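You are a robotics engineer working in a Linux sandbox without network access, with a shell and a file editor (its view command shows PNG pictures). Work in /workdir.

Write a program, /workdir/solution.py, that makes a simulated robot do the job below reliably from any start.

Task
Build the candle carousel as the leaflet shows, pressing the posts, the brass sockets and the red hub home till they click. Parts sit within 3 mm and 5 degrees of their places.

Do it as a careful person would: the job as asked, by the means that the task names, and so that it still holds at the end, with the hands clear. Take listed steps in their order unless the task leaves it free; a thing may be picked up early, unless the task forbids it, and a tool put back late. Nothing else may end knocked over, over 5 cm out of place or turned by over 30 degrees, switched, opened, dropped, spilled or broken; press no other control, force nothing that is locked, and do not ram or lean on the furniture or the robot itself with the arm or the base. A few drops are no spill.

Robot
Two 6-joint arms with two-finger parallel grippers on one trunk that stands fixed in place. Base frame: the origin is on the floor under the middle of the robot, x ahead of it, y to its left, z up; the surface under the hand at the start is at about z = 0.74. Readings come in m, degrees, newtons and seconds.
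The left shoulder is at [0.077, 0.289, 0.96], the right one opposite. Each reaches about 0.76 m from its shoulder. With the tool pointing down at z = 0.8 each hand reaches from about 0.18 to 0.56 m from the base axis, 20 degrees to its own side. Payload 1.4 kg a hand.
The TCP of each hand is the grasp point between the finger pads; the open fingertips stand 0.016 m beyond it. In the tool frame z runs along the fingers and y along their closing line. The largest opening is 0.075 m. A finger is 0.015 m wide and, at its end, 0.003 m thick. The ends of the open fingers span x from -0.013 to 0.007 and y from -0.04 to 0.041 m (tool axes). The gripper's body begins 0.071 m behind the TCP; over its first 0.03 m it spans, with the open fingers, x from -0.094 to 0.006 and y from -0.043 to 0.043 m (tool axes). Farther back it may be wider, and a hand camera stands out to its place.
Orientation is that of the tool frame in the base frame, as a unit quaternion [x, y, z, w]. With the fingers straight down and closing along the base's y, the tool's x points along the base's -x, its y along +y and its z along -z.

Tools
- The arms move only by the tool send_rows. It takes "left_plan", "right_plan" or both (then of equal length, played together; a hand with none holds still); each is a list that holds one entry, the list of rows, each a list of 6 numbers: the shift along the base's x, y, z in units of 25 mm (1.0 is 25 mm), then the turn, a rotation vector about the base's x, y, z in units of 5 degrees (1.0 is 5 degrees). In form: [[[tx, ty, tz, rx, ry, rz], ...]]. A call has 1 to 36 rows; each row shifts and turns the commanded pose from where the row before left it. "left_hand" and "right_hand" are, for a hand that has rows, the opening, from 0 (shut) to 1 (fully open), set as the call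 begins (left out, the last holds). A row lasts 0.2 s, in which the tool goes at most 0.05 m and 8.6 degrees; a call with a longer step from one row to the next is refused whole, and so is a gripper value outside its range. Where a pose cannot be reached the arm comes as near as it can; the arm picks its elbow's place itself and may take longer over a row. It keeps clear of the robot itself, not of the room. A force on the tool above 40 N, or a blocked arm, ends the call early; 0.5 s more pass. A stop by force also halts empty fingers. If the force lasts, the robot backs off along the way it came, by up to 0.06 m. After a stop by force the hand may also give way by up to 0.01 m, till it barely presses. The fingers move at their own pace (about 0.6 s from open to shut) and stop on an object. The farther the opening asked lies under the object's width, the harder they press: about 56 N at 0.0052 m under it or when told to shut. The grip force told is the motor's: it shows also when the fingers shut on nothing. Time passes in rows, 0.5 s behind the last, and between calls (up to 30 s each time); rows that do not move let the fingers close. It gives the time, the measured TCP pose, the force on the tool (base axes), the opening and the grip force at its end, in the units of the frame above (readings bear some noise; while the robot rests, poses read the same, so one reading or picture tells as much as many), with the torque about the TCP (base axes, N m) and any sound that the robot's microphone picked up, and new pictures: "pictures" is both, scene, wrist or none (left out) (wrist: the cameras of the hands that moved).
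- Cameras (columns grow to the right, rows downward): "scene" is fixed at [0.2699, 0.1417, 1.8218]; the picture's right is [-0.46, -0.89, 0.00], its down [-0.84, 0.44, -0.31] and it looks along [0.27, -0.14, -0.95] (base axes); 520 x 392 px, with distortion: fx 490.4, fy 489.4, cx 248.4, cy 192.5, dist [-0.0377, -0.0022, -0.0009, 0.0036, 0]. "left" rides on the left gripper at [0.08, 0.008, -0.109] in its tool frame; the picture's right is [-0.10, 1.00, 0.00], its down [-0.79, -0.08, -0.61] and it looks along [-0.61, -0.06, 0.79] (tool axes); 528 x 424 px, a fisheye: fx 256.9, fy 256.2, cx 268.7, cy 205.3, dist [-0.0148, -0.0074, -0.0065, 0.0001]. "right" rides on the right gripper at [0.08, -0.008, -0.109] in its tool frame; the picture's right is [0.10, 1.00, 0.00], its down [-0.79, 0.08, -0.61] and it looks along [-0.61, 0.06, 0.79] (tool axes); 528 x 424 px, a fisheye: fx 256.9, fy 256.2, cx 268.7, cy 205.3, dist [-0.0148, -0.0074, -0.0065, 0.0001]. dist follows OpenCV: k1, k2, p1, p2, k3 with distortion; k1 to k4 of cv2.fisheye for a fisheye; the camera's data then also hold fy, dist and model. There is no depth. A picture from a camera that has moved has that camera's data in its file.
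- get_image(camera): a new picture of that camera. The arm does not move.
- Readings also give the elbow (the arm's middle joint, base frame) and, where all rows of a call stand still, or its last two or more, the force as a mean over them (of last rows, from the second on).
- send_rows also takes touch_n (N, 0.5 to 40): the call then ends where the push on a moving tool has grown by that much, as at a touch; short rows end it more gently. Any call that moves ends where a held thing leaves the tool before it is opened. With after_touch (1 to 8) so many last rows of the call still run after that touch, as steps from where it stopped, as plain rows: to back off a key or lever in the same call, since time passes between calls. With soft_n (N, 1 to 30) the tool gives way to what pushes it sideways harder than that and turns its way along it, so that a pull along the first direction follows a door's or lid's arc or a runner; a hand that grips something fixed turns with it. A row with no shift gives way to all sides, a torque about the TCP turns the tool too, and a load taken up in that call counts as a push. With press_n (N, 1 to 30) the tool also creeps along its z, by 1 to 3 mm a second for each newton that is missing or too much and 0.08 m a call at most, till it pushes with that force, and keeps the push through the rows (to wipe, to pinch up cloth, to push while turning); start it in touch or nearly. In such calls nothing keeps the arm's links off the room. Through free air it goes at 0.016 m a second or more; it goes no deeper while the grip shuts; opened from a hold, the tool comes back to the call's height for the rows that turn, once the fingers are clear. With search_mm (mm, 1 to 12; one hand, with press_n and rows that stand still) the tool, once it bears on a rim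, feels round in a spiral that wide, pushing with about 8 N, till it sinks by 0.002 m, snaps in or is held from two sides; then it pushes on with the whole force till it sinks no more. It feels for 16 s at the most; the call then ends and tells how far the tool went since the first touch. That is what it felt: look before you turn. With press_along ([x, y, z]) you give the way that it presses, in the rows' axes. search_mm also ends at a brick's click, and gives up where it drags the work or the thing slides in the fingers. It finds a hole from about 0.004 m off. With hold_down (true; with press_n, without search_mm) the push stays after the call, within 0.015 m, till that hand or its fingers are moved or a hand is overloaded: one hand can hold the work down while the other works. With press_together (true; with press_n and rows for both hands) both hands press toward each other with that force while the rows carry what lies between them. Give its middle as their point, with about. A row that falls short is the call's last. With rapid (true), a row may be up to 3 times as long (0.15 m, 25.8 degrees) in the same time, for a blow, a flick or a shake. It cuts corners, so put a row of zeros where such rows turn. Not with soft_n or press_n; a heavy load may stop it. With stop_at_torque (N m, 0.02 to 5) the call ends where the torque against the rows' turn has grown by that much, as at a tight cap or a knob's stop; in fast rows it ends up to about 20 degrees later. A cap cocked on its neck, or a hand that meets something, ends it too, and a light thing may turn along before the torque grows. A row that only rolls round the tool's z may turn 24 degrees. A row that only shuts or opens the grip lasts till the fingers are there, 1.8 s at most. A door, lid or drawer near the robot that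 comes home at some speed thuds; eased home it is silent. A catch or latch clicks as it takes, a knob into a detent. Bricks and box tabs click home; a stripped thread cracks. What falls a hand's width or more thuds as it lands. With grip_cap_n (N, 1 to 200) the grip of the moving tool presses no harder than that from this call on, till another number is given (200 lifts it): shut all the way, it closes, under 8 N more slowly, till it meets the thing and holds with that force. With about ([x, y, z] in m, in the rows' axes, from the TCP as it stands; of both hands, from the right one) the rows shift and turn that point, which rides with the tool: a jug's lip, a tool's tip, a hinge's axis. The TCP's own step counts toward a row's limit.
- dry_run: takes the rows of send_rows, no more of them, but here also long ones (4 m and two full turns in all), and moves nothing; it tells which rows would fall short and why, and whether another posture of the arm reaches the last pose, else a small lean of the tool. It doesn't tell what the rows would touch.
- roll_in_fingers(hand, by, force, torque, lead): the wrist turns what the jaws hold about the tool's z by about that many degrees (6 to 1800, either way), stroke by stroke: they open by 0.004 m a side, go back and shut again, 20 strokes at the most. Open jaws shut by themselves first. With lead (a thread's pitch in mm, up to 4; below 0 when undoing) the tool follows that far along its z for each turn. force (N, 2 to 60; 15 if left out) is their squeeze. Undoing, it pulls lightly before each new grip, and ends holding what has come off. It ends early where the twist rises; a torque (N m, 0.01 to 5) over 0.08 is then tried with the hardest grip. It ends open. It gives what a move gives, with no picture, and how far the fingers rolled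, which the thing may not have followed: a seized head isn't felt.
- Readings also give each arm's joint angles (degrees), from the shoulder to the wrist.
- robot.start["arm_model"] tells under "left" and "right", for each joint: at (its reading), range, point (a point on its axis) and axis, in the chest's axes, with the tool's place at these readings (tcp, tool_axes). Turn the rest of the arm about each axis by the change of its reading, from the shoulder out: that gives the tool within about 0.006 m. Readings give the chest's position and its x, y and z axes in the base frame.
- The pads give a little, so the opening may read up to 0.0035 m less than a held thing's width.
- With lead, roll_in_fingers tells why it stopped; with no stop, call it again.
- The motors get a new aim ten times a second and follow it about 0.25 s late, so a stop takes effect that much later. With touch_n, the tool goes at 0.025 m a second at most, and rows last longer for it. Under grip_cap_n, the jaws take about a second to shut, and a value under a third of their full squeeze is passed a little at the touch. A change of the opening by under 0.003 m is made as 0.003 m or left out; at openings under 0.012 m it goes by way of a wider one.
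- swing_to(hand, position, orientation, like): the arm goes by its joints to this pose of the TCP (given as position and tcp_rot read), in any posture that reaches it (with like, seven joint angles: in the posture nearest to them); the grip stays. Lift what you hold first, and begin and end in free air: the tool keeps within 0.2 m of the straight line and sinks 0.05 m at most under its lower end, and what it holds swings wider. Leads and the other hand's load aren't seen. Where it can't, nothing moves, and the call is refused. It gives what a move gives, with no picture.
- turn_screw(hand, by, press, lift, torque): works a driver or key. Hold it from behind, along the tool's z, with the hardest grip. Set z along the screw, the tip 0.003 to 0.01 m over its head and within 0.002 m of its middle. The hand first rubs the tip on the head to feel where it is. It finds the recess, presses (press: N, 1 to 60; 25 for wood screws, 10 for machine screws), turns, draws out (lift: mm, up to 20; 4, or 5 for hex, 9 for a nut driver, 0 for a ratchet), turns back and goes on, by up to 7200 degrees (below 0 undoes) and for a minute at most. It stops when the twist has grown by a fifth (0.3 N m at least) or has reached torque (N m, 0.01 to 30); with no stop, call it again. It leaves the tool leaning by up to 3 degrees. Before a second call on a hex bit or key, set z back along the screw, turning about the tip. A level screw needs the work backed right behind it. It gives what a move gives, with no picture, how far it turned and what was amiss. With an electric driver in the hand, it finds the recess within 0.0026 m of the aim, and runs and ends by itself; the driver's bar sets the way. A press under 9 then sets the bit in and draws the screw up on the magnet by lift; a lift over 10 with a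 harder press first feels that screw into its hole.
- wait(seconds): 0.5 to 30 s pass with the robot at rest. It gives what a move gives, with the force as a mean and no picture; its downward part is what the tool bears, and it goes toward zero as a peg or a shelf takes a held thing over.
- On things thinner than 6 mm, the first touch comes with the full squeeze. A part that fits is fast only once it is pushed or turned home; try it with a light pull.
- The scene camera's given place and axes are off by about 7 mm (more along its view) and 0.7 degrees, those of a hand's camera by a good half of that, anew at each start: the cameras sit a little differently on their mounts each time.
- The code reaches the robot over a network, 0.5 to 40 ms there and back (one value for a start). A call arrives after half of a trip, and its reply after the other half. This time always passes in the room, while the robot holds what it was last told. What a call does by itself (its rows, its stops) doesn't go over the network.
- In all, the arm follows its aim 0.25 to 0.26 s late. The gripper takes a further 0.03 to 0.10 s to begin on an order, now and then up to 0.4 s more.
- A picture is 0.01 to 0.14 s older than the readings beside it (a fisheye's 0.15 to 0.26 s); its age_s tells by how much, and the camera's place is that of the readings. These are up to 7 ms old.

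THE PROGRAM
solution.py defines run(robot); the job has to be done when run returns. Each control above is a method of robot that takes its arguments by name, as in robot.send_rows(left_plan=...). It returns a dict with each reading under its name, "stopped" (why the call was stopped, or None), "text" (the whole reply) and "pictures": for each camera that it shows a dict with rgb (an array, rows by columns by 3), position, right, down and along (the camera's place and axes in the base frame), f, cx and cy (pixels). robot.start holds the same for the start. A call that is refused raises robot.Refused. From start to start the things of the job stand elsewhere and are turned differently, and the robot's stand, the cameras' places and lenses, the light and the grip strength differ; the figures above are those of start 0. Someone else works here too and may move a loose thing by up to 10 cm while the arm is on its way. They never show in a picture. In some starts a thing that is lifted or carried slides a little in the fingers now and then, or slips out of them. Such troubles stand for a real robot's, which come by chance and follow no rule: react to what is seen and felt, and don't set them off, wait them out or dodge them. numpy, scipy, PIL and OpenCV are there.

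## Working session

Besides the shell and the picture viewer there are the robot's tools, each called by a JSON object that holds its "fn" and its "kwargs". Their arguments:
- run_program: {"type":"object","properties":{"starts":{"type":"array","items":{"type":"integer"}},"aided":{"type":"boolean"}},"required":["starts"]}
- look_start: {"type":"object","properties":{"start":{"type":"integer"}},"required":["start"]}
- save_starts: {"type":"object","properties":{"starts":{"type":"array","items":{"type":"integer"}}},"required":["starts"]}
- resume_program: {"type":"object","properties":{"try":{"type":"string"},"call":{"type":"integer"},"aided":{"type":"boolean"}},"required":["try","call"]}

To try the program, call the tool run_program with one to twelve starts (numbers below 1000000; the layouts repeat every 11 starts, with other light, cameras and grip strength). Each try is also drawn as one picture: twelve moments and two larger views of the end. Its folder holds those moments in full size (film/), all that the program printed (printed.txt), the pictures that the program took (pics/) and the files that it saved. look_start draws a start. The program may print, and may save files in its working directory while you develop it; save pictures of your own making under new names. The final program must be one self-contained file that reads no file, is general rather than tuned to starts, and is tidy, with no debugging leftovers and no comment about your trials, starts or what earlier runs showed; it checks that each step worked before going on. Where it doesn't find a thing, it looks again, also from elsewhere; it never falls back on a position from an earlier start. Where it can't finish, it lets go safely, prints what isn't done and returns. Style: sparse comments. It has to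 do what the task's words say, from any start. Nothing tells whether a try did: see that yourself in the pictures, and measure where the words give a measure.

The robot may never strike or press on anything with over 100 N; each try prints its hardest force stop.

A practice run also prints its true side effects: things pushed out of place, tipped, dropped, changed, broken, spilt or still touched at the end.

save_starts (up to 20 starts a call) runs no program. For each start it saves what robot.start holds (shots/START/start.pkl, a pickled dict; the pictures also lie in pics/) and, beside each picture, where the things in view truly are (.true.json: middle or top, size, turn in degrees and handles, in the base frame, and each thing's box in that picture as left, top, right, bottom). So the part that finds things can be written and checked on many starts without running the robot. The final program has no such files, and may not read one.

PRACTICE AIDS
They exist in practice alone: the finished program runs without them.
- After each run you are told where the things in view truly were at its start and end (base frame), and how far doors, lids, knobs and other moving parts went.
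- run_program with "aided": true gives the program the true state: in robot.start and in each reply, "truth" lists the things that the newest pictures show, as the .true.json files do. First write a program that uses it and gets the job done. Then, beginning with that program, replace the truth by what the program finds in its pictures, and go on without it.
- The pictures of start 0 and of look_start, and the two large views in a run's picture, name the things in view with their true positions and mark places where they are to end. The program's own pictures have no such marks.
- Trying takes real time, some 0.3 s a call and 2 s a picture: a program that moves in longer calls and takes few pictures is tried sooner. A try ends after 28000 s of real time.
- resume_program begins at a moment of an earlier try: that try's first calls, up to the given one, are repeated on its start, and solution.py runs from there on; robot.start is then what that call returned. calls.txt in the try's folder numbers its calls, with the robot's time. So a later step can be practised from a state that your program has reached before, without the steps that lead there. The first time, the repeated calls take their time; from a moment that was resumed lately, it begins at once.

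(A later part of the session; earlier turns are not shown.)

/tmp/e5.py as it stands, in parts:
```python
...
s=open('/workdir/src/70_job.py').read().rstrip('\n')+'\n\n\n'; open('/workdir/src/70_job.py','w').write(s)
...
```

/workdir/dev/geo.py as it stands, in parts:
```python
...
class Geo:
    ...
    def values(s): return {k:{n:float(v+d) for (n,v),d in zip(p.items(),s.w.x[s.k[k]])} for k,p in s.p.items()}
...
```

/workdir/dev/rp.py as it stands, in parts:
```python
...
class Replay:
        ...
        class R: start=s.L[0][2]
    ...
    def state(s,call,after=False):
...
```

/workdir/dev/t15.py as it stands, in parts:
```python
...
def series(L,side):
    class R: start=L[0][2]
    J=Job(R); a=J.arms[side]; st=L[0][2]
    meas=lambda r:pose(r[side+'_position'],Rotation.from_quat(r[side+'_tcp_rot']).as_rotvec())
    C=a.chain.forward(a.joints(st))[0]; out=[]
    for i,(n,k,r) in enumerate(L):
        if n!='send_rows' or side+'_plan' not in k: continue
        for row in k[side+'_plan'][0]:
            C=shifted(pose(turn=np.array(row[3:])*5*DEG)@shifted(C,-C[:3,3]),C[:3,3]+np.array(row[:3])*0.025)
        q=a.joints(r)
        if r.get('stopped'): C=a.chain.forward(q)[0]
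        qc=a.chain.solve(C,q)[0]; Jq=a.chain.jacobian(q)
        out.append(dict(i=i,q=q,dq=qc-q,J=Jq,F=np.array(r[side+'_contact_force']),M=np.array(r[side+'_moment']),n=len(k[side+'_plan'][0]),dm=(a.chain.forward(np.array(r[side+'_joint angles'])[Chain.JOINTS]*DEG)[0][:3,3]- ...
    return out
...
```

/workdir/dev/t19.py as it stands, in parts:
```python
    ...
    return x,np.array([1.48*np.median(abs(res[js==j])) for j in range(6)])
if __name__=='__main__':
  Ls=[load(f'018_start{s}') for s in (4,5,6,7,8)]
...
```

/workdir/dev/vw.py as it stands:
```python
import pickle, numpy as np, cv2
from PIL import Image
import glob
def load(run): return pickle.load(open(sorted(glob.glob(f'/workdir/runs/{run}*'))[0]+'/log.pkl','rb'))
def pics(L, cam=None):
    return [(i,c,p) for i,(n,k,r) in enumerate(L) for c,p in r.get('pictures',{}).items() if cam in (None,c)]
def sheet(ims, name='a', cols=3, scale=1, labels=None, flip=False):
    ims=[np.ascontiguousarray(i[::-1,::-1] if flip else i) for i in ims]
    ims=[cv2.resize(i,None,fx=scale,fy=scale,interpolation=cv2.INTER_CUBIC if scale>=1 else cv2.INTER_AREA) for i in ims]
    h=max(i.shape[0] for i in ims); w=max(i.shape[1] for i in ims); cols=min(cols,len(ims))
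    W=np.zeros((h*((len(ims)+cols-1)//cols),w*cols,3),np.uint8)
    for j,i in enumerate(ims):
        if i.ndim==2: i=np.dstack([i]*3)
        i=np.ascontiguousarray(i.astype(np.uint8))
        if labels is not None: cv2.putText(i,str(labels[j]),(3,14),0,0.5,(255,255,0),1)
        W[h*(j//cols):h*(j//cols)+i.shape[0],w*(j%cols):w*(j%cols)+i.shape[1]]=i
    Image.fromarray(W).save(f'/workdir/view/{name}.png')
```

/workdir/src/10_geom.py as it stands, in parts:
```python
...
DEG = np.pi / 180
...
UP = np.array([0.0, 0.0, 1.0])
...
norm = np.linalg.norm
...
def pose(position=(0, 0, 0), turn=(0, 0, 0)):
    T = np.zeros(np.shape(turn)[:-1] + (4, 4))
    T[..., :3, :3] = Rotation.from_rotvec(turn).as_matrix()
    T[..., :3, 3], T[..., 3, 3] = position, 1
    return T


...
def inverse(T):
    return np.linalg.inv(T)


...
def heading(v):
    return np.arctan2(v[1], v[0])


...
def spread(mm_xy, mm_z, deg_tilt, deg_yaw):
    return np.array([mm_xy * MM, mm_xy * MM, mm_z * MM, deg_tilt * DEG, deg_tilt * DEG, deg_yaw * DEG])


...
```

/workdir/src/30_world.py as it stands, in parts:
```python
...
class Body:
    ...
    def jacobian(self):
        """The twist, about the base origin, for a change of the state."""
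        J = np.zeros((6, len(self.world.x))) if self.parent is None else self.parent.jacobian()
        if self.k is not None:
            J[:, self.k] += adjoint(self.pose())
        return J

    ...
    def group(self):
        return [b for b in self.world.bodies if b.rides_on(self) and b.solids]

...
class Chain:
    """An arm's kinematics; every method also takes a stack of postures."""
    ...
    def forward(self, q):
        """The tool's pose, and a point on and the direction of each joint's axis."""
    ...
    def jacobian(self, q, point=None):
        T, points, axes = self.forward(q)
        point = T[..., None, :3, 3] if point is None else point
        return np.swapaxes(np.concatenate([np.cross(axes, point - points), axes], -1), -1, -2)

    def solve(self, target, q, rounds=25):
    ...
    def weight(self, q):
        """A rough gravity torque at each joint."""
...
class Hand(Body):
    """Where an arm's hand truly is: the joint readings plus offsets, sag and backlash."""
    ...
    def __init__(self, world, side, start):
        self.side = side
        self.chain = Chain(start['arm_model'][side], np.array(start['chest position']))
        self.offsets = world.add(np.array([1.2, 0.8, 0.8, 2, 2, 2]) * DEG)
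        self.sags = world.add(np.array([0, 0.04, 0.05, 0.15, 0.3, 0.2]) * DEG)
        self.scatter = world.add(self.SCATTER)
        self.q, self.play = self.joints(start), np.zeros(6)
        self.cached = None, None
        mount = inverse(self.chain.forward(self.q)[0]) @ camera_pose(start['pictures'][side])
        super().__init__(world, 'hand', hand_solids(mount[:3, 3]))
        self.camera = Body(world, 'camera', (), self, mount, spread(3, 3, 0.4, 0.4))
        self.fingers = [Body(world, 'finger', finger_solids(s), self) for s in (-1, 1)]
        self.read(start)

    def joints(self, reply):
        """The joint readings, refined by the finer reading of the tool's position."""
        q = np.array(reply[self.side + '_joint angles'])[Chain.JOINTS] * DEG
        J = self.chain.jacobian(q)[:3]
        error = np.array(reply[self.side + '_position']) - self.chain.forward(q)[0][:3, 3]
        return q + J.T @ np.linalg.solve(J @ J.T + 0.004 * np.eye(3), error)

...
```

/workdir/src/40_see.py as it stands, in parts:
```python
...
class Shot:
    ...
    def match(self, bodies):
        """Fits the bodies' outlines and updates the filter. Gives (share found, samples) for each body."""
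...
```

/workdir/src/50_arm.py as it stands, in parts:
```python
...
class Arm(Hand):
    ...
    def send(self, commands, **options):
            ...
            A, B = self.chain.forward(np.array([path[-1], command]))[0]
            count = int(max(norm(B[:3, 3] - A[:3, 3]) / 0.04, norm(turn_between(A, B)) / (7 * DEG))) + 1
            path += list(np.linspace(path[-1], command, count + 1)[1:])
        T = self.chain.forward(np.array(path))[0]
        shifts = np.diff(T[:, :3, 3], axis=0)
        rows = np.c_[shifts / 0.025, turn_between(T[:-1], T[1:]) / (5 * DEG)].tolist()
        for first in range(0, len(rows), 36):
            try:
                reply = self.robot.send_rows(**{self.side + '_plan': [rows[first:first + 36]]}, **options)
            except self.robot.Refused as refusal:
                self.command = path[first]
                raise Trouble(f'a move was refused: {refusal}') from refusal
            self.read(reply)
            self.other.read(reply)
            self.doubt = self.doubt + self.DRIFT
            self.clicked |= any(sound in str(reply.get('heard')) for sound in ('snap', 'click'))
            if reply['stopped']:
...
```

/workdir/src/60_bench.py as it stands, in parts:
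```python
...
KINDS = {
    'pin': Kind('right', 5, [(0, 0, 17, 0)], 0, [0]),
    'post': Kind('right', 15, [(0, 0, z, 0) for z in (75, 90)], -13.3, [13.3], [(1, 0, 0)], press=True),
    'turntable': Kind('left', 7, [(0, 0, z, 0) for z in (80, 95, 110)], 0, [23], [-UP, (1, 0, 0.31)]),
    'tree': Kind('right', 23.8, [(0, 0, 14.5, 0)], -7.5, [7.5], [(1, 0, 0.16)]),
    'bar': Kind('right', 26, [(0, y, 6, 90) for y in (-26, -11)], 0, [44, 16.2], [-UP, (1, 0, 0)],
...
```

View /workdir/view/a.png

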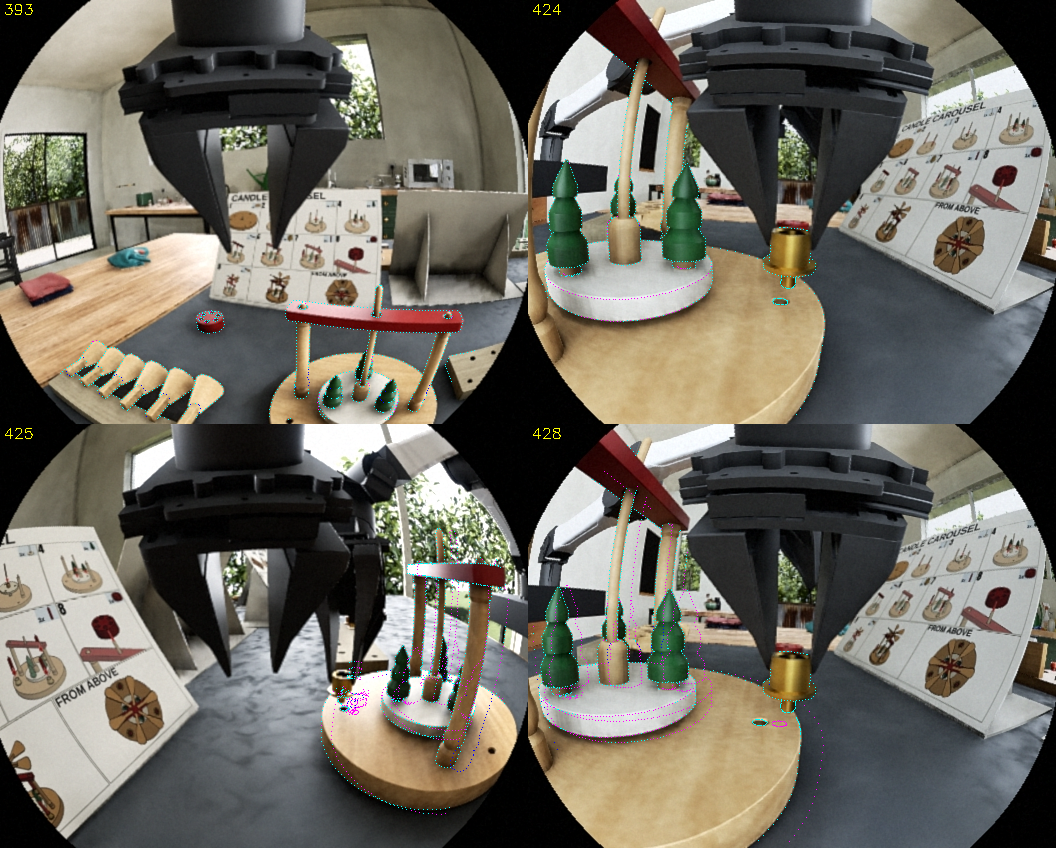

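```bash
cd /workdir/dev; export OMP_NUM_THREADS=1; cat > t42.py <<'EOF'
from rp import *
for d in sorted(glob.glob('/workdir/runs/'+sys.argv[1]+'*')):
    try: R=Replay(d.split('/')[-1])
    except Exception as e: continue
    j=R.job
    calls=[int(c) for c in sys.argv[2].split(',')]
    for c in calls:
        try: R.state(c)
        except StopIteration: continue
        t=[t['centre'] for r in R.L[:c+1] for t in r[2].get('truth',[]) if t['name']=='carousel base'][-1]
        print(d[-11:],c,'err',np.round((j.base.pose()[:2,3]-t[:2])*1000),'tab %.1f'%(j.table.pose()[2,3]*1000-740), *[f'{np.round(j.world.x[a.offsets]/DEG,1)} {np.round(j.world.x[a.camera.k][:3]*1000,1)}' for a in j.arms.values()], np.round(j.world.x[j.cameras['scene'].k]*U,1))
EOF
python3 t42.py 027_start52 5,8,12,16,20,24,28,32,45,60,90,130,170,250,350; python3 t42.py 027 300;  python3 t42.py 025 300; python3 t42.py 023 300; awk '$1<=32' ../runs/027_start52/notes.txt | cut -c1-170
```

```text
027_start52 5 err [-7. -5.] tab 0.5 [0. 0. 0. 0. 0. 0.] [0. 0. 0.] [-0.  -0.6  0.3 -2.7 -0.2 -1.9] [-0.6 -2.9 -1.3] [ 0. -0.  0. -0.  0. -0.]
027_start52 8 err [-4. -1.] tab 0.5 [-0.2  1.2  0.2  3.  -0.4  2.9] [-1.1  2.2  2.2] [-0.3  0.1  0.1 -3.5 -0.1 -1.5] [ 3.9 -2.  -1.5] [-0.  0. -0.  0. -0. -0.]
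027_start52 12 err [-2.  5.] tab 0.6 [-0.3  0.7  0.3  3.6 -0.4  2.8] [2.1 4.5 6.4] [ 1.  -0.2 -0.1 -3.1  0.3 -0.8] [ 3.3 -3.1  3.2] [-0. -0. -0.  0. -0. -0.]
027_start52 16 err [-5.  8.] tab 0.9 [-1.7  0.4  0.1  4.  -0.6  2.2] [-3.2  0.5  2.8] [ 1.4 -0.3 -0.  -3.1  0.3 -0.9] [ 3.7 -3.3  2.7] [-0.  0. -0. -0. -0. -0.]
027_start52 20 err [-5.  9.] tab 1.1 [-1.9  0.4  0.   4.  -0.6  2.1] [-3.   0.1  3. ] [ 1.5 -1.2  0.5 -3.2  0.2 -0.9] [ 3.3 -1.3  6.3] [-0.  0. -0. -0. -0. -0.]
027_start52 24 err [-65.   8.] tab 0.7 [-1.9  0.4  0.1  4.  -0.6  2.1] [-3.   0.   3.1] [ 1.6 -1.1  0.6 -3.3  0.3 -0.9] [ 3.2 -1.4  6.1] [-0.  0. -0. -0. -0. -0.]
027_start52 28 err [-65.   8.] tab 0.7 [-1.9  0.4  0.1  4.  -0.6  2.1] [-3.   0.   3.1] [ 1.6 -1.1  0.6 -3.3  0.3 -0.9] [ 3.2 -1.4  6.1] [-0.  0. -0. -0. -0. -0.]
027_start52 32 err [-4.  7.] tab 0.7 [-1.9  0.4  0.1  4.  -0.6  2.1] [-3.   0.   3.1] [ 1.6 -1.1  0.6 -3.3  0.3 -0.9] [ 3.2 -1.4  6.1] [-0.  0. -0. -0. -0. -0.]
027_start52 45 err [-4.  8.] tab 1.3 [-2.1  0.5 -0.1  4.1 -0.7  2. ] [-3.   0.1  3.1] [ 1.6 -1.2  0.4 -2.6  0.7 -0.9] [ 3.8 -0.4  8.7] [-0.  0. -0. -0. -0. -0.]
027_start52 60 err [-4.  8.] tab 1.4 [-2.1  0.5 -0.1  4.1 -0.7  2. ] [-3.   0.1  3. ] [ 1.7 -1.2  0.4 -2.6  0.7 -0.9] [ 3.4 -0.3  8.6] [-0.  0. -0. -0. -0. -0.]
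027_start52 90 err [-4. 10.] tab 1.4 [-1.8  0.9 -0.8  5.1 -0.2  2.5] [-0.6 -2.8  3.6] [ 2.1 -1.1  0.1 -2.4  0.7 -0.5] [ 1.2 -0.5  9.1] [-0.  0. -0. -0. -0. -0.]
027_start52 130 err [-5. 11.] tab 0.7 [-2.3  1.1 -0.3  4.8 -0.4  2.2] [-1.4 -1.4  2.4] [ 2.3 -0.9 -0.  -2.4  0.8 -0.4] [ 0.9 -0.6  9.3] [-0.  0. -0.  0. -0. -0.]
027_start52 170 err [-6. 15.] tab 0.6 [-2.9  0.3  0.1  5.  -0.5  2. ] [-4.1 -0.3  2.5] [ 2.7 -1.   0.3 -2.5  0.8 -0.2] [ 0.8 -0.2  9.8] [-0. -0. -0.  0. -0. -0.]
027_start52 250 err [-6. 17.] tab -0.5 [-3.1  0.4  0.1  4.9 -0.4  1.9] [-3.9 -0.5  2.4] [ 2.8 -0.7  0.4 -2.6  0.8 -0.2] [ 0.6 -0.6 10.5] [-0. -0. -0.  0. -0. -0.]
027_start52 350 err [-6. 18.] tab -2.3 [-3.3  0.6  0.2  5.2 -0.3  1.8] [-3.9 -0.3  2.7] [ 3.  -0.5  0.3 -2.7  0.8  0.2] [ 0.2 -1.4 10.9] [-0. -0.  0.  0. -0. -0.]
027_start48 300 err [-6.  9.] tab -2.9 [-0.6  0.5 -0.3  2.4  2.1  1.5] [-1.6  0.8 -2.1] [ 1.  -0.2  0.3 -1.4 -0.8 -0.3] [ 1.7 -2.7 -0.5] [0. 0. 0. 0. 0. 0.]
027_start49 300 err [ 8. 10.] tab -4.8 [-1.9  0.4 -0.1 -0.5 -0.8 -2.8] [3.8 1.4 6.2] [ 0.9 -0.  -0.1 -4.4 -1.5  0.7] [ -0.7   0.8 -10. ] [-0.  0.  0. -0.  0. -0.]
027_start50 300 err [-7. -3.] tab -2.0 [ 0.7  0.2 -0.7  1.1  0.8  0.6] [ 3.4  0.9 -2.3] [-0.9  0.   0.4  1.1 -1.6 -3.3] [-0.4  2.1 -9.5] [-0. -0.  0.  0.  0.  0.]
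027_start51 300 err [1. 0.] tab -5.1 [-0.8  0.3 -0.1 -1.3 -1.6  0.8] [ 0.2  2.6 -2.9] [ 0.7  0.5 -0.1 -1.1  2.2  2.2] [ 2.2  1.5 -5.5] [ 0.  0. -0.  0. -0. -0.]
027_start52 300 err [-7. 18.] tab -1.3 [-3.1  0.4  0.1  4.9 -0.3  1.8] [-3.8 -0.5  2.7] [ 2.9 -0.6  0.4 -2.7  0.8 -0.1] [ 0.5 -0.7 10.6] [-0. -0. -0. -0. -0. -0.]
027_start53 300 err [4. 7.] tab -2.8 [-1.  -0.1 -0.1 -0.4  0.3  4. ] [-1.2 -0.6 -0.5] [ 0.6  0.2 -0.5 -1.8 -0.2  1.2] [ 0.2  0.5 -5.8] [ 0.  0.  0. -0. -0.  0.]
025_start42 300 err [2. 5.] tab -2.3 [-1.   0.  -0.5 -0.2  0.3  4.1] [ 2.3  3.5 -3.1] [ 0.5  0.  -0.1 -1.9 -0.1  1.5] [-1.6 -1.6  2.6] [-1.3 -0.7 11.6 -0.3  0.5 -1.1]
025_start43 300 err [11.  6.] tab -3.0 [-0.7 -0.2 -0.  -1.4  1.2  1.9] [-1.1 -2.1  3.7] [ 1.  -0.6  0.2 -4.8 -0.4 -1.6] [-1.8  2.6  8.3] [ -5.6 -12.6   4.5  -0.4   0.3  -1.4]
025_start44 300 err [ 7. -1.] tab -4.5 [ 0.3 -0.2 -0.2 -1.4  1.6  1.8] [-0.9 -0.5 -1.2] [-0.3 -0.5  1.3 -3.4 -1.4 -5.5] [ 2.3 -2.   4.4] [-10.4  -1.3  15.2  -0.6   0.7  -0.1]
025_start45 300 err [-3. -4.] tab -1.1 [ 0.9 -0.5 -0.1 -1.7  0.7  1.3] [2.5 5.7 5.3] [-2.3  0.   0.6  1.5 -3.4  2.6] [ 2.5 -0.5 -0.7] [ -3.5 -10.9  12.4  -0.5   0.6   1.1]
025_start46 300 err [-8.  1.] tab -2.5 [-0.5  0.1 -0.2  1.1 -0.6  0.2] [-0.2  3.9 12.2] [ 0.2  0.5 -0.2  1.  -0.  -1.6] [-0.8 -0.6  0.7] [-1.7 -1.8 -0.7 -0.3  0.  -0.5]
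025_start47 300 err [-6. -2.] tab -1.3 [ 0.3 -0.1 -0.2  0.5 -0.   0.1] [ 1.5  1.6 -2.6] [-0.   0.1  0.1  1.2  1.   0.8] [-0.4 -6.9 -6.1] [ 4.1  2.2  1.8 -0.7  0.8 -0.2]
023_start31 300 err [4. 4.] tab -3.7 [-0.9  0.4 -0.5 -0.3  0.3  3.8] [ 1.8  1.  13. ] [ 0.2  0.1 -0.5 -1.6 -0.3  1.7] [ 1.   1.9 -5.1] [ 0. -0.  0.  0. -0. -0.]
023_start33 300 err [5. 0.] tab -3.1 [ 0.3  0.1 -0.1 -1.5  1.8  2.1] [ 0.8 -4.1  5.6] [-0.2 -0.7  1.1 -3.2 -1.5 -5.6] [4.  2.2 1.6] [-0.  0.  0.  0. -0.  0.]
023_start34 300 err [-3. -4.] tab -0.6 [ 0.9 -0.6 -0.5 -1.3  0.5  0.8] [ 1.   1.9 -3.7] [-2.5 -0.3  0.2  2.  -3.5  3.2] [-7.2 -2.   8.6] [ 0.  0. -0.  0.  0.  0.]
023_start36 300 err [-7. -2.] tab -0.1 [ 0.2 -0.4 -0.   0.7 -0.  -0. ] [1.1 0.6 2. ] [-0.1  0.  -0.2  1.5  0.9  0.8] [-1.4  1.4 -0.8] [ 0. -0.  0.  0.  0. -0.]
023_start37 300 err [-7.  8.] tab -2.3 [-0.5  0.2 -0.3  2.5  2.2  1.4] [ 0.3 -3.2 -3.6] [ 1.  -0.2 -0.1 -1.  -0.9 -0.5] [-3.2 -2.5 -4.6] [-0.  0. -0. -0.  0. -0.]
023_start38 300 err [6. 8.] tab -2.8 [-1.8  0.1  0.  -0.1 -1.  -3. ] [-0.6 -0.6  4.5] [ 1.  -0.7 -0.3 -4.  -1.6  0.1] [-2.5  7.5 -2.3] [ 0. -0. -0.  0. -0. -0.]
023_start39 300 err [-6. -3.] tab -0.2 [ 0.7  0.1 -0.7  1.1  0.9  0.5] [ 0.8 -0.3  5.9] [-1.1 -0.  -0.   1.3 -1.8 -3.3] [  2.2  -1.3 -12.4] [0. 0. 0. 0. 0. 0.]
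023_start40 300 err [0. 0.] tab -3.2 [-1.   0.   0.1 -1.  -2.   1.2] [-1.8 -2.4  1.4] [ 0.7  0.2 -0.4 -0.7  2.1  1.9] [ 1.3 -0.3 -1.4] [-0.  0.  0.  0.  0. -0.]
023_start41 300 err [-8. 18.] tab -2.5 [-3.4  0.7 -0.   5.  -0.6  1.7] [-2.   0.6 -6.2] [ 3.1 -0.3 -0.1 -2.5  0.8  0.1] [ 0.2  3.8 -1.7] [ 0. -0.  0.  0.  0. -0.]
0 route 2 0 1
1 route 2 0 1
3 holes base 0 0.766
3   fit right base:0.90/140 s2.7
3 find base 0.823 [0.51 -0.04 0.74] 0.905 [0.905]
3   fit right tray:0.88/100 post:0.88/37 post:0.89/58 cand:0.92/18 cand:0.92/18 cand:0.92/18 tree:0.89/21 tree:0.90/20 tree:0.86/18 sock:0.88/18 sock:0.89/19 sock:0.83/18
3 find tray 0.653 [0.54 -0.33 0.74] 0.887 [0.88 0.88 0.894 0.924 0.923 0.923 0.894 0.896 0.861 0.883 0.887 0.829]
3   fit right bar:0.92/133 s0.6
3 find bar 0.986 [0.40 -0.33 0.74] 0.919 [0.919]
3 route 2 0 1
5   fit left base:0.85/94 s2.8
5   fit left tray:0.60/35 post:0.88/35 post:0.88/37 cand:0.89/12 cand:0.76/11 cand:0.83/11 tree:0.80/11 tree:0.62/7 tree:0.66/8 sock:0.48/5 sock:0.54/7 sock:0.61/8 s1.5
5   fit left bar:0.54/44 s0.7
5   fit left bar:0.54/44 s0.3
5   fit left rack:0.90/76 vane:0.89/51 vane:0.88/55 vane:0.83/57 vane:0.88/60 vane:0.89/58 vane:0.85/59 s2.4
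5 find rack 0.714 [0.32 0.26 0.74] 0.875 [0.899 0.892 0.876 0.834 0.88 0.889 0.852]
5 holes turntable 57 0.943
5   fit left turn:0.77/166 s1.1
5 find turntable 0.748 [0.54 0.18 0.74] 0.772 [0.772]
5 holes hub 7 0.771
5   fit left hub:0.83/59 s1.1
5 find hub 0.595 [0.61 0.29 0.74] 0.829 [0.829]
5 route 2 0 1
7   fit right base:0.91/101 s2.8
7   fit right tray:0.90/97 post:0.90/64 post:0.91/65 cand:0.92/20 cand:0.92/20 cand:0.92/19 tree:0.88/29 tree:0.85/23 tree:0.89/23 sock:0.82/25 sock:0.85/26 sock:0.80/24 
7   fit right bar:0.92/100 s0.7
7 route 2 0 1
9   fit left base:0.84/119 s1.8
9   fit left tray:0.65/5 s0.3
9   fit left vane:0.87/38 vane:0.88/30 vane:0.91/25 vane:0.92/23 vane:0.89/23 vane:0.80/25 s3.0
9   fit left turn:0.82/200 s0.8
9   fit left hub:0.88/97 s0.9
9 route 2 0 1
11   fit right base:0.89/170 s2.9
11   fit right tray:0.91/63 post:0.90/63 post:0.90/64 cand:0.92/19 cand:0.91/4 tree:0.86/24 tree:0.84/22 tree:0.87/20 sock:0.78/11 s3.2
11   fit right rack:0.81/57 vane:0.87/38 vane:0.83/27 vane:0.82/22 vane:0.75/23 vane:0.72/17 vane:0.50/21 s2.8
11   fit right turn:0.63/47 s2.0
11   fit right turn:0.68/51 s0.7
11   fit right hub:0.74/14 s0.4
11   fit right bar:0.85/7 s0.6
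11 route 2 0 1
13   fit left base:0.84/150 s4.0
13   fit left tray:0.06/6 s0.4
13   fit left rack:0.91/22 vane:0.80/66 vane:0.88/50 vane:0.92/18 s3.7
13   fit left turn:0.80/205 s1.0
13   fit left hub:0.90/96 s0.9
13   fit left bar:0.47/50 s1.3
13   fit left bar:0.47/49 s0.5
13 STEP 0 post cpu 12 wall 42
13 draw [-64.6 9.7 0.0] 2.59 pin 7.08
15 route 2 0 1
17   fit right base:0.88/152 s3.2
19   fit right base:0.80/137 s3.2
21   fit right base:0.73/72 s1.5
28 grip miss [-0.03 -0.22 -0.82 -0.27 -0.15 -0.36]
30 width 0.0054
```

```bash
cd /workdir/dev; export OMP_NUM_THREADS=1; cat > t43.py <<'EOF'
# free camera poses relative to the big groups, for calibration studies
from rp import *
for run in sys.argv[1:]:
    R=Replay(run); j=R.job; W=j.world; out=[]
    sn={}
    for n,cam,label,uv,wt,plain in R.snap: sn.setdefault(n,[]).append(label)
    for c in sorted(R.files):
        side=R.files[c][0]
        if side=='scene' or c not in sn: continue
        sts=[t for t in R.S if t[0]==c]
        if not sts: continue
        shot=None
        for name in ('base','tray','rack'):
            th=j.things[name]; idx=W.bodies.index(th)
            mine=[t for t in sts if idx in t[2]]
            if not mine: continue
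            st=mine[-1]
            W.x=st[9].copy(); W.focus=np.zeros(3)
            for b,(p,nom,kn) in zip(W.bodies,st[5]): b.parent=None if p is None else W.bodies[p]; b.nominal=nom; b.known=kn
            for h,(q,play,w) in zip([b for b in W.bodies if b.kind=='hand'],st[6]): h.q,h.play,h.width=q,play,w; h.fingers[0].nominal=pose((0,-w/2,0)); h.fingers[1].nominal=pose((0,w/2,0))
            arm=j.arms[side]; k=arm.camera.k
            W.P=np.zeros((len(W.x),)*2); W.P[k,k]=spread(4,4,1,1)**2
            shot=shot or R.shot(c)
            bodies=[b for b in th.group() if b.known]
            res=shot.match(bodies); n=sum(cn for s,cn in res)
            if n<100 or sum(s*cn for s,cn in res)/n<0.65: continue
            tb=[t for r in R.L[:c+1] for t in r[2].get('truth',[]) if t['name']=='carousel base']
            load=[b.kind for b in W.bodies if b.parent is arm and b.kind in KINDS]
            last=next(r for r in R.L[c::-1] if r[0]=='send_rows' or r[0]=='start')[2]
            out.append(dict(call=c,side=side,name=name,q=arm.q.copy(),play=arm.play.copy(),T=inverse(th.pose())@arm.camera.pose(),C=W.P[np.ix_(k,k)].copy(),
                 B=th.pose(),truth=(tb[-1]['centre'],tb[-1]['yaw']),load=load,force=last[side+'_contact_force'],n=n,mount=arm.camera.nominal))
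    hist={s:np.array([[i,*np.array(r[2][s+'_joint angles'])[Chain.JOINTS]] for i,r in enumerate(R.L) if s+'_joint angles' in r[2]]) for s in ('left','right')}
    pickle.dump((out,{s:a.chain for s,a in j.arms.items()} and R.L[0][2]['arm_model'],R.L[0][2]['chest position'],hist),open(f'/tmp/cal_{run}.pkl','wb')); print(run,len(out),flush=True)
EOF
(python3 t43.py 027_start52 027_start48 027_start49 025_start45 025_start44 023_start41 > /tmp/o1.txt 2>&1 &); python3 t43.py 027_start50 027_start51 027_start53 025_start47 025_start43 025_start46; cat /tmp/o1.txt
```

```text
027_start50 254
027_start51 246
027_start53 251
025_start47 281
025_start43 246
025_start46 130
027_start52 205
027_start48 229
027_start49 248
025_start45 275
025_start44 134
023_start41 2
```

```bash
cd /workdir/dev; export OMP_NUM_THREADS=1; cat > t44.py <<'EOF'
from lib import *
from scipy.optimize import least_squares
RUNS='027_start52 027_start48 027_start49 025_start45 025_start44 027_start50 027_start51 027_start53 025_start47 025_start43 025_start46'.split()
def log6(T): return np.c_[T[:,:3,3],Rotation.from_matrix(T[:,:3,:3]).as_rotvec()]
def p6(v): return pose(v[:3],v[3:])
class Data:
    def __init__(s,run):
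        out,model,chest,hist=pickle.load(open(f'/tmp/cal_{run}.pkl','rb')); s.run=run
        s.ch={k:Chain(model[k],np.array(chest)) for k in ('left','right')}; s.hist=hist
        # landmark identities
        keys={}; last={}
        keep=[]
        for o in out:
            if o['name']=='base': key=('base',tuple(o['truth'][0][:2]))
            else: key=(o['name'],)
            o['key']=key
            # thin out near-duplicates
            p=last.get((o['side'],key))
            if p is not None and np.abs(p-o['q']).max()<3*DEG: continue
            last[o['side'],key]=o['q']; keep.append(o); keys.setdefault(key,o['B'])
        s.o=keep; s.keys=list(keys); s.B0=np.array(list(keys.values()))
        s.d={}
        for side in s.ch:
            O=[o for o in keep if o['side']==side]; ch=s.ch[side]; q=np.array([o['q'] for o in O])
            d=dict(q=q,play=np.array([o['play'] for o in O]),T=np.array([o['T'] for o in O]),C=np.array([o['C'] for o in O]),li=np.array([s.keys.index(o['key']) for o in O]),mount=O[0]['mount'],w=ch.weight(q),call=np.array([o['call'] for o in O]),force=np.array([o['force'] for o in O]))
            cam=ch.forward(q)[0]@d['mount']; J=ch.jacobian(q,cam[:,None,:3,3]); Rt=np.swapaxes(cam[:,:3,:3],1,2)
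            J=np.concatenate([Rt@J[:,:3],Rt@J[:,3:]],1); d['J']=J
            C=1.5*d['C']+(J*Hand.SCATTER**2)@np.swapaxes(J,1,2)+np.diag(spread(.3,.3,.05,.05)**2)
            d['Wt']=np.linalg.inv(np.linalg.cholesky(C)); s.d[side]=d
def fk(ch,q,geo=None,root=None):
    angle=(q-ch.at)[...,None,None]; T=np.eye(4)+np.sin(angle)*ch.twists+(1-np.cos(angle))*(ch.twists@ch.twists)
    out=np.eye(4)
    for j in range(6):
        if geo is not None and geo[j].any():
            P=pose(ch.points[j]); out=out@P@p6(geo[j])@inverse(P)
        out=out@T[:,j]
    return out@ch.tool
BLOCKS=dict(off=np.array([1.2,.8,.8,2,2,2])*DEG*1.5,sag=np.array([0,.04,.05,.15,.3,.2])*DEG,mount=spread(3,3,.4,.4)*1.5,
  root=spread(3,3,.5,0),scale=np.full(6,0.02),sin1=np.full(12,1*DEG),sin2=np.full(12,.5*DEG),geo=np.tile(spread(2,2,.4,.4),5),geot=np.tile(spread(2,2,0,0),5),geor=np.tile(spread(0,0,.5,.5),5),
  lash=np.full(6,0.3*DEG),play=np.full(6,1.),bend=np.full(12,0.1*DEG))
def fit(D,blocks,full=False):
    sd=[(b,BLOCKS[b]) for b in blocks]; n=sum(len(v) for _,v in sd); nl=len(D.keys)
    lsd=np.tile([.03,.03,.0003,.001,.001,.1],(nl,1))
    def unpack(x):
        P={}
        for i,side in enumerate(D.d):
            k=i*n; P[side]={}
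            for b,v in sd: P[side][b]=x[k:k+len(v)]*v; k+=len(v)
        return P,x[2*n:2*n+6*nl].reshape(nl,6)*lsd,x[-3:]
    def res(x,split=False):
        P,l,t=unpack(x); tab=pose((.5,0,.74))@pose((0,0,t[0]*.002),(t[1]*.002,t[2]*.002,0))@pose((-.5,0,-.74))
        B=np.array([tab@pose((*b[:2,3],.74),UP*heading(b[:3,0]))@p6(v) for b,v in zip(D.B0,l)]); r=[]; raw=[]
        for side,d in D.d.items():
            p=P[side]; q=d['q']; ch=D.ch[side]; qt=q+p['off']+(Hand.SAG+p['sag'])*d['w']-d['play']*(1+p.get('play',0))
            if 'scale' in p: qt=qt+p['scale']*(q-ch.at)
            for h in (1,2):
                if f'sin{h}' in p: v=p[f'sin{h}']; qt=qt+v[:6]*(np.sin(h*q)-np.sin(h*ch.at))+v[6:]*(np.cos(h*q)-np.cos(h*ch.at))
            if 'lash' in p: qt=qt+p['lash']*np.tanh(d['w']/0.1)
            geo=np.zeros((6,6))
            if 'root' in p: geo[0]=p['root']
            for g in ('geo','geot','geor'):
                if g in p: geo[1:]+=p[g].reshape(5,6)
            cam=fk(ch,qt,geo)@d['mount']@p6(p['mount'])
            e=log6(inverse(cam)@B[d['li']]@d['T']); raw.append(e); r.append((d['Wt']@e[...,None])[...,0])
        if split: return r,raw,P,B
        return np.r_[np.concatenate(r).ravel(),x]
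    x=np.zeros(2*n+6*nl+3)
    for it in range(4):
        r0=res(x); J=np.array([(res(x+1e-4*e)-r0)/1e-4 for e in np.eye(len(x))]).T
        w=np.ones(len(r0)); m=len(r0)-len(x)
        if it: rr=norm(r0[:m].reshape(-1,6),axis=1); w[:m]=np.repeat(1/np.sqrt(1+(rr/6)**2),6)
        x=x-np.linalg.lstsq(J*w[:,None],r0*w,rcond=None)[0]
    r,raw,P,B=res(x,True); rr=norm(np.concatenate(r),axis=1)
    cost=(36*np.log(1+(rr/6)**2)).sum()+x@x; ev=cost+np.linalg.slogdet((J*w[:,None]).T@(J*w[:,None]))[1]
    err=[np.round((b[:2,3]-k[1])*1000) for k,b in zip(D.keys,B) if k[0]=='base'][-1]
    return (ev,cost,len(rr),rr.max(),err,x[-3]*2) if not full else (r,raw,P,B)
if __name__=='__main__':
    DS=[Data(r) for r in RUNS]
    for extra in sys.argv[1:]:
        bl=['off','sag','mount']+[e for e in extra.split(',') if e!='-']
        out=[fit(D,bl) for D in DS]
        print(extra,'ev',round(sum(o[0] for o in out)),'cost',round(sum(o[1] for o in out)),'n',6*sum(o[2] for o in out),[round(o[0]) for o in out],'max',[round(o[3]) for o in out],'err rms %.1f'%np.sqrt(np.mean([o[4]**2 for o in out])),out[0][4],'tab %.1f'%np.mean([o[5] for o in out]),flush=True)
EOF
(python3 t44.py - root scale sin1 sin2 > /tmp/o1.txt 2>&1 &) ; time python3 t44.py geot geor lash play; sleep 5; cat /tmp/o1.txt
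```

```text
geot ev 13248 cost 9413 n 9750 [1450, 1187, 1131, 1357, 739, 1093, 1417, 1227, 1832, 1199, 616] max [24, 10, 4, 6, 5, 5, 5, 5, 8, 8, 4] err rms 8.7 [-5. 21.] tab -2.1
geor ev 13493 cost 9547 n 9750 [1562, 1212, 1129, 1393, 745, 1103, 1444, 1254, 1871, 1154, 626] max [23, 10, 5, 6, 5, 5, 5, 5, 8, 8, 4] err rms 8.2 [-0. 18.] tab -3.1
lash ev 13422 cost 9985 n 9750 [1587, 1181, 1128, 1393, 729, 1082, 1428, 1248, 1872, 1169, 604] max [23, 10, 5, 6, 5, 5, 5, 5, 9, 8, 4] err rms 8.0 [ 0. 17.] tab -3.4
play ev 13062 cost 9526 n 9750 [1573, 1136, 1096, 1365, 709, 1061, 1351, 1217, 1815, 1162, 576] max [23, 10, 5, 6, 4, 4, 5, 5, 9, 8, 4] err rms 7.8 [ 1. 17.] tab -3.3
- ev 13426 cost 10049 n 9750 [1600, 1180, 1124, 1387, 730, 1086, 1424, 1245, 1869, 1181, 600] max [23, 10, 5, 6, 5, 5, 5, 5, 9, 8, 4] err rms 8.0 [ 0. 17.] tab -3.4
root ev 12571 cost 8989 n 9750 [1526, 1155, 1012, 1224, 672, 1036, 1330, 1146, 1809, 1090, 572] max [23, 10, 5, 6, 5, 5, 5, 5, 8, 8, 4] err rms 7.3 [ 1. 13.] tab 0.5
scale ev 13670 cost 9705 n 9750 [1555, 1204, 1165, 1419, 749, 1115, 1461, 1264, 1902, 1207, 630] max [22, 10, 5, 6, 5, 5, 5, 5, 9, 8, 4] err rms 8.1 [ 1. 17.] tab -3.3
sin1 ev 13637 cost 9369 n 9750 [1525, 1186, 1172, 1412, 761, 1125, 1456, 1260, 1898, 1202, 640] max [22, 9, 5, 6, 5, 5, 5, 5, 9, 8, 4] err rms 8.2 [ 0. 18.] tab -3.5
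sin2 ev 13721 cost 9375 n 9750 [1563, 1196, 1178, 1406, 769, 1137, 1456, 1262, 1898, 1205, 650] max [23, 10, 5, 6, 4, 5, 5, 5, 9, 8, 4] err rms 8.1 [ 0. 17.] tab -3.6
real	0m29.621s
user	0m29.068s
sys	0m0.252s
```

```bash
cd /workdir/dev; export OMP_NUM_THREADS=1; cat > t45.py <<'EOF'
from t44 import *
for run in RUNS:
    D=Data(run); r,raw,P,B=fit(D,['off','sag','mount','root','play'],True)
    print(run,*[f"{s} root {P[s]['root']*U} play {P[s]['play']+1}" for s in P])
    for (side,d),rr,e in zip(D.d.items(),r,raw):
        for i in np.flatnonzero(norm(rr,axis=1)>5.5):
            Ci=np.linalg.inv(1.5*d['C'][i]+np.diag(spread(.3,.3,.05,.05)**2)); J=d['J'][i]
            dq=np.linalg.solve(J.T@Ci@J+np.eye(6)/(2*DEG)**2,J.T@Ci@e[i])
            print('    ',side,d['call'][i],D.keys[d['li'][i]][0],'%.0f'%norm(rr[i]),'q',np.round(d['q'][i]/DEG),'dq',np.round(dq/DEG,1),'F',d['force'][i],'w',np.round(d['w'][i],1))
EOF
python3 t45.py
```

```text
027_start52 left root [ 2.01  2.66 -5.19 -0.04 -0.56  0.  ] play [2.4  1.   1.   1.44 2.88 0.9 ] right root [-2.29 -3.24  2.21  0.19 -0.89 -0.  ] play [1.23 1.   1.   4.06 1.46 1.56]
     left 489 base 6 q [ 19.  68.  34.  53.  63. -47.] dq [ 0.4 -1.4  3.1 -1.6  0.3  0.2] F [ 8.6 -2.5 -0.2] w [ 0.  13.9  6.   0.8  0.2  0. ]
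     right 453 base 6 q [  9.  63.  85. -53.  21.   2.] dq [-0.3 -0.  -0.3 -0.4 -0.4  0.9] F [-17.7 -12.2  30.9] w [ 0.  12.6  5.   1.2  0.  -0. ]
     right 479 base 6 q [ 18.  61.  50.  45.  52. -50.] dq [ 0.2 -0.2  0.  -0.4 -0.6 -0.3] F [-9.9 -2.4  0.4] w [ 0.  13.4  5.9  0.7  0.3 -0. ]
     right 524 base 6 q [21. 65. 48. 56. 92. 95.] dq [ 0.   1.  -1.8  0.8  0.1 -0.1] F [4.5 2.  0.2] w [ 0.  13.4  5.6  0.5  0.  -0. ]
     right 669 base 8 q [ 16.  79.  26.  72.  64. 111.] dq [-0.  -2.1  4.4 -1.9  0.  -0.2] F [ 0.6  0.2 -1.4] w [ 0.  13.8  5.5  0.3  0.3  0. ]
     right 696 base 9 q [ 16.  80.  22.  73.  62. 111.] dq [-0.  -2.3  4.7 -1.8 -0.1 -0.2] F [ 3.5  0.5 -0.5] w [ 0.  13.9  5.5  0.3  0.3  0. ]
     right 711 base 9 q [ 16.  80.  19.  75.  62. 111.] dq [-0.  -0.3 -0.7 -0.2 -0.1 -0.1] F [-2.  -0.6  1.7] w [ 0.  13.9  5.5  0.3  0.3  0. ]
     right 735 base 6 q [ 16.  83.  18.  75.  63. 110.] dq [ 0.  -0.9  1.7 -0.2  0.1 -0.1] F [ 2.7 -0.9  5. ] w [ 0.  13.9  5.5  0.3  0.3  0. ]
     right 748 base 22 q [ 15.  84.  16.  76.  57. 110.] dq [-0.3  4.3 -7.7  3.  -0.   0.9] F [-1.3  0.1 -1.1] w [ 0.  13.9  5.4  0.2  0.3  0. ]
     right 756 base 24 q [ 15.  85.  20.  77.  57. 110.] dq [-0.3  0.3 -3.8  0.  -0.   0.1] F [ 5.3  2.  -2.7] w [ 0.  13.8  5.3  0.1  0.3  0. ]
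027_start48 left root [ 0.97 -0.47 -1.58 -0.01 -0.79  0.  ] play [1.69 1.   1.   4.25 2.4  1.63] right root [-0.75  0.16 -0.35  0.05 -0.76 -0.  ] play [1.36 1.   1.   3.82 2.07 1.47]
     left 963 base 10 q [38. 52. 27. 59. 83. -7.] dq [-0.  -1.4  3.6 -1.2 -0.2 -0.3] F [-5.2  5.2 -2.4] w [ 0.  12.6  5.9  1.2  0.  -0. ]
027_start49 left root [ 1.4  -1.01 -1.5   0.25 -1.32 -0.  ] play [1.77 1.   1.   3.11 2.04 1.54] right root [-1.56  0.3   1.45  0.18 -0.75 -0.  ] play [1.25 1.   1.   2.36 2.05 1.41]
025_start45 left root [-0.9   3.9   0.57  0.01 -0.57 -0.  ] play [1.52 1.   1.   3.37 2.32 1.28] right root [ 0.9  -3.81 -1.31 -0.32 -0.67  0.  ] play [1.45 1.   1.   2.32 1.3  1.44]
     right 596 tray 6 q [-5. 46. 74. 18. 93. -3.] dq [-0.1  0.6 -1.1  0.5 -0.5 -0.6] F [-9.4  0.9  0.6] w [ 0.  12.2  6.1  1.1 -0.   0. ]
     right 598 tray 6 q [-5. 41. 92.  5. 94. -2.] dq [-0.   0.6 -0.6  0.1 -0.6 -0.5] F [ 7.6 -0.8 -1.1] w [ 0.  11.3  5.7  1.2 -0.   0. ]
     right 688 tray 6 q [-16.  42. 100. -12.  93.  -3.] dq [-0.3  0.5 -0.9  0.1 -0.8 -0.6] F [ 1.1 -0.7  2. ] w [ 0.  11.1  5.4  1.3 -0.   0. ]
025_start44 left root [ 0.43 -2.    0.52  0.19 -0.56 -0.  ] play [1.74 1.   1.   2.   1.23 1.1 ] right root [-0.39  1.72  0.39  0.2  -1.02  0.  ] play [1.15 1.   1.   3.98 2.03 1.63]
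027_start50 left root [ 0.42 -0.99 -1.29  0.14 -0.8  -0.  ] play [1.61 1.   1.   2.77 1.84 1.54] right root [ 0.05  0.74 -0.07 -0.13 -0.7   0.  ] play [1.51 1.   1.   3.14 2.23 1.62]
027_start51 left root [-0.08 -0.98 -0.84  0.12 -1.3   0.  ] play [1.83 1.   1.   4.96 2.26 1.97] right root [ 0.07  1.27 -1.36  0.14 -1.03  0.  ] play [1.36 1.   1.   4.57 1.93 1.85]
027_start53 left root [ 0.5   1.79 -1.76  0.09 -1.14 -0.  ] play [1.56 1.   1.   3.57 1.88 1.17] right root [-0.48 -1.82 -0.34  0.16 -0.79  0.  ] play [1.31 1.   1.   3.04 1.48 1.45]
025_start47 left root [-0.15  1.56  0.73 -0.2  -1.    0.  ] play [1.52 1.   1.   5.11 2.48 1.28] right root [ 0.56 -1.33 -2.87  0.04 -0.62 -0.  ] play [1.44 1.   1.   3.03 1.8  1.51]
     left 802 rack 6 q [  7.   7. 148.  -8.  91.   0.] dq [-0.  -0.4  0.8 -0.2 -0.2 -0.4] F [ 1.2  0.5 -3.8] w [ 0.   5.2  4.2  1.  -0.   0. ]
     left 960 rack 7 q [ -4.  -1. 143.   6.  84.  -9.] dq [ 0.3  1.1 -1.1  0.   0.2  0.3] F [ 4.5 -0.1 -1.7] w [0.  4.9 4.9 0.9 0.  0. ]
     left 962 rack 8 q [ -3.   5. 147.  -3.  86.  -9.] dq [ 0.1  1.  -1.2  0.2  0.2  0.3] F [-0.6  1.6  3.5] w [0.  5.2 4.4 0.9 0.  0. ]
     left 967 rack 8 q [ -3.  10. 148. -10.  86.  -9.] dq [ 0.2  0.7 -1.   0.1  0.2  0.2] F [0.2 0.9 3.2] w [0.  5.4 3.9 0.9 0.  0. ]
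     left 979 rack 7 q [ -4.   6. 151. -11.  85. -10.] dq [ 0.3  0.9 -0.8 -0.2  0.3  0.3] F [ 0.4 -1.1 -4.8] w [0.  5.  4.1 1.  0.  0. ]
     left 1054 rack 7 q [-14.   7. 145.  -5.  79. -17.] dq [ 0.4  0.5 -0.7 -0.3  0.5  0.5] F [-0.3 -1.4  2.4] w [0.  5.5 4.4 1.  0.1 0. ]
     left 1058 rack 8 q [-13.  12. 147. -12.  79. -17.] dq [ 0.5  0.6 -0.9 -0.   0.7  0.5] F [-0.5 -0.7  1.7] w [0.  5.7 3.9 1.  0.1 0. ]
     left 1069 rack 6 q [-14.   8. 150. -14.  78. -17.] dq [ 0.4  0.7 -0.7 -0.2  0.4  0.3] F [ 1.  -0.4 -5.2] w [0.  5.3 4.1 1.  0.1 0. ]
     left 1136 base 6 q [39. 45. 34. 65. 86. -4.] dq [-0.2 -0.5  0.8  0.1 -0.4 -0.2] F [ 1.2 -0.2  3.1] w [ 0.  11.8  5.8  1.   0.  -0. ]
     right 927 rack 7 q [ 56.  33.  96.  16.  57. -40.] dq [-0.8  0.6 -0.7  0.5 -1.  -1.2] F [-2.7 -4.5  0.6] w [ 0.  10.3  5.7  1.   0.2  0. ]
025_start43 left root [ 0.72 -1.64 -0.43 -0.01 -1.06 -0.  ] play [1.63 1.   1.   2.42 1.68 1.39] right root [-1.26  1.24  1.24  0.02  0.01 -0.  ] play [1.33 1.   1.   3.78 1.4  1.39]
     left 922 base 8 q [41. 49. 31. 66. 83. -8.] dq [-0.  -1.3  2.6 -0.7  0.1 -0. ] F [-6.3  7.1 -3.3] w [ 0.  12.2  5.7  1.   0.1 -0. ]
     right 368 base 7 q [ 24.  39.  64.  71.  69. -57.] dq [ 0.4  1.3 -2.   1.1  0.5  0.4] F [8.2 3.1 1.6] w [ 0.  10.8  5.5  0.3  0.2 -0. ]
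025_start46 left root [ 0.27 -0.83 -0.83 -0.03 -0.55  0.  ] play [1.84 1.   1.   1.27 1.46 1.17] right root [-0.21  0.76 -1.84 -0.12 -0.82  0.  ] play [1.39 1.   1.   3.77 2.51 1.85]
```

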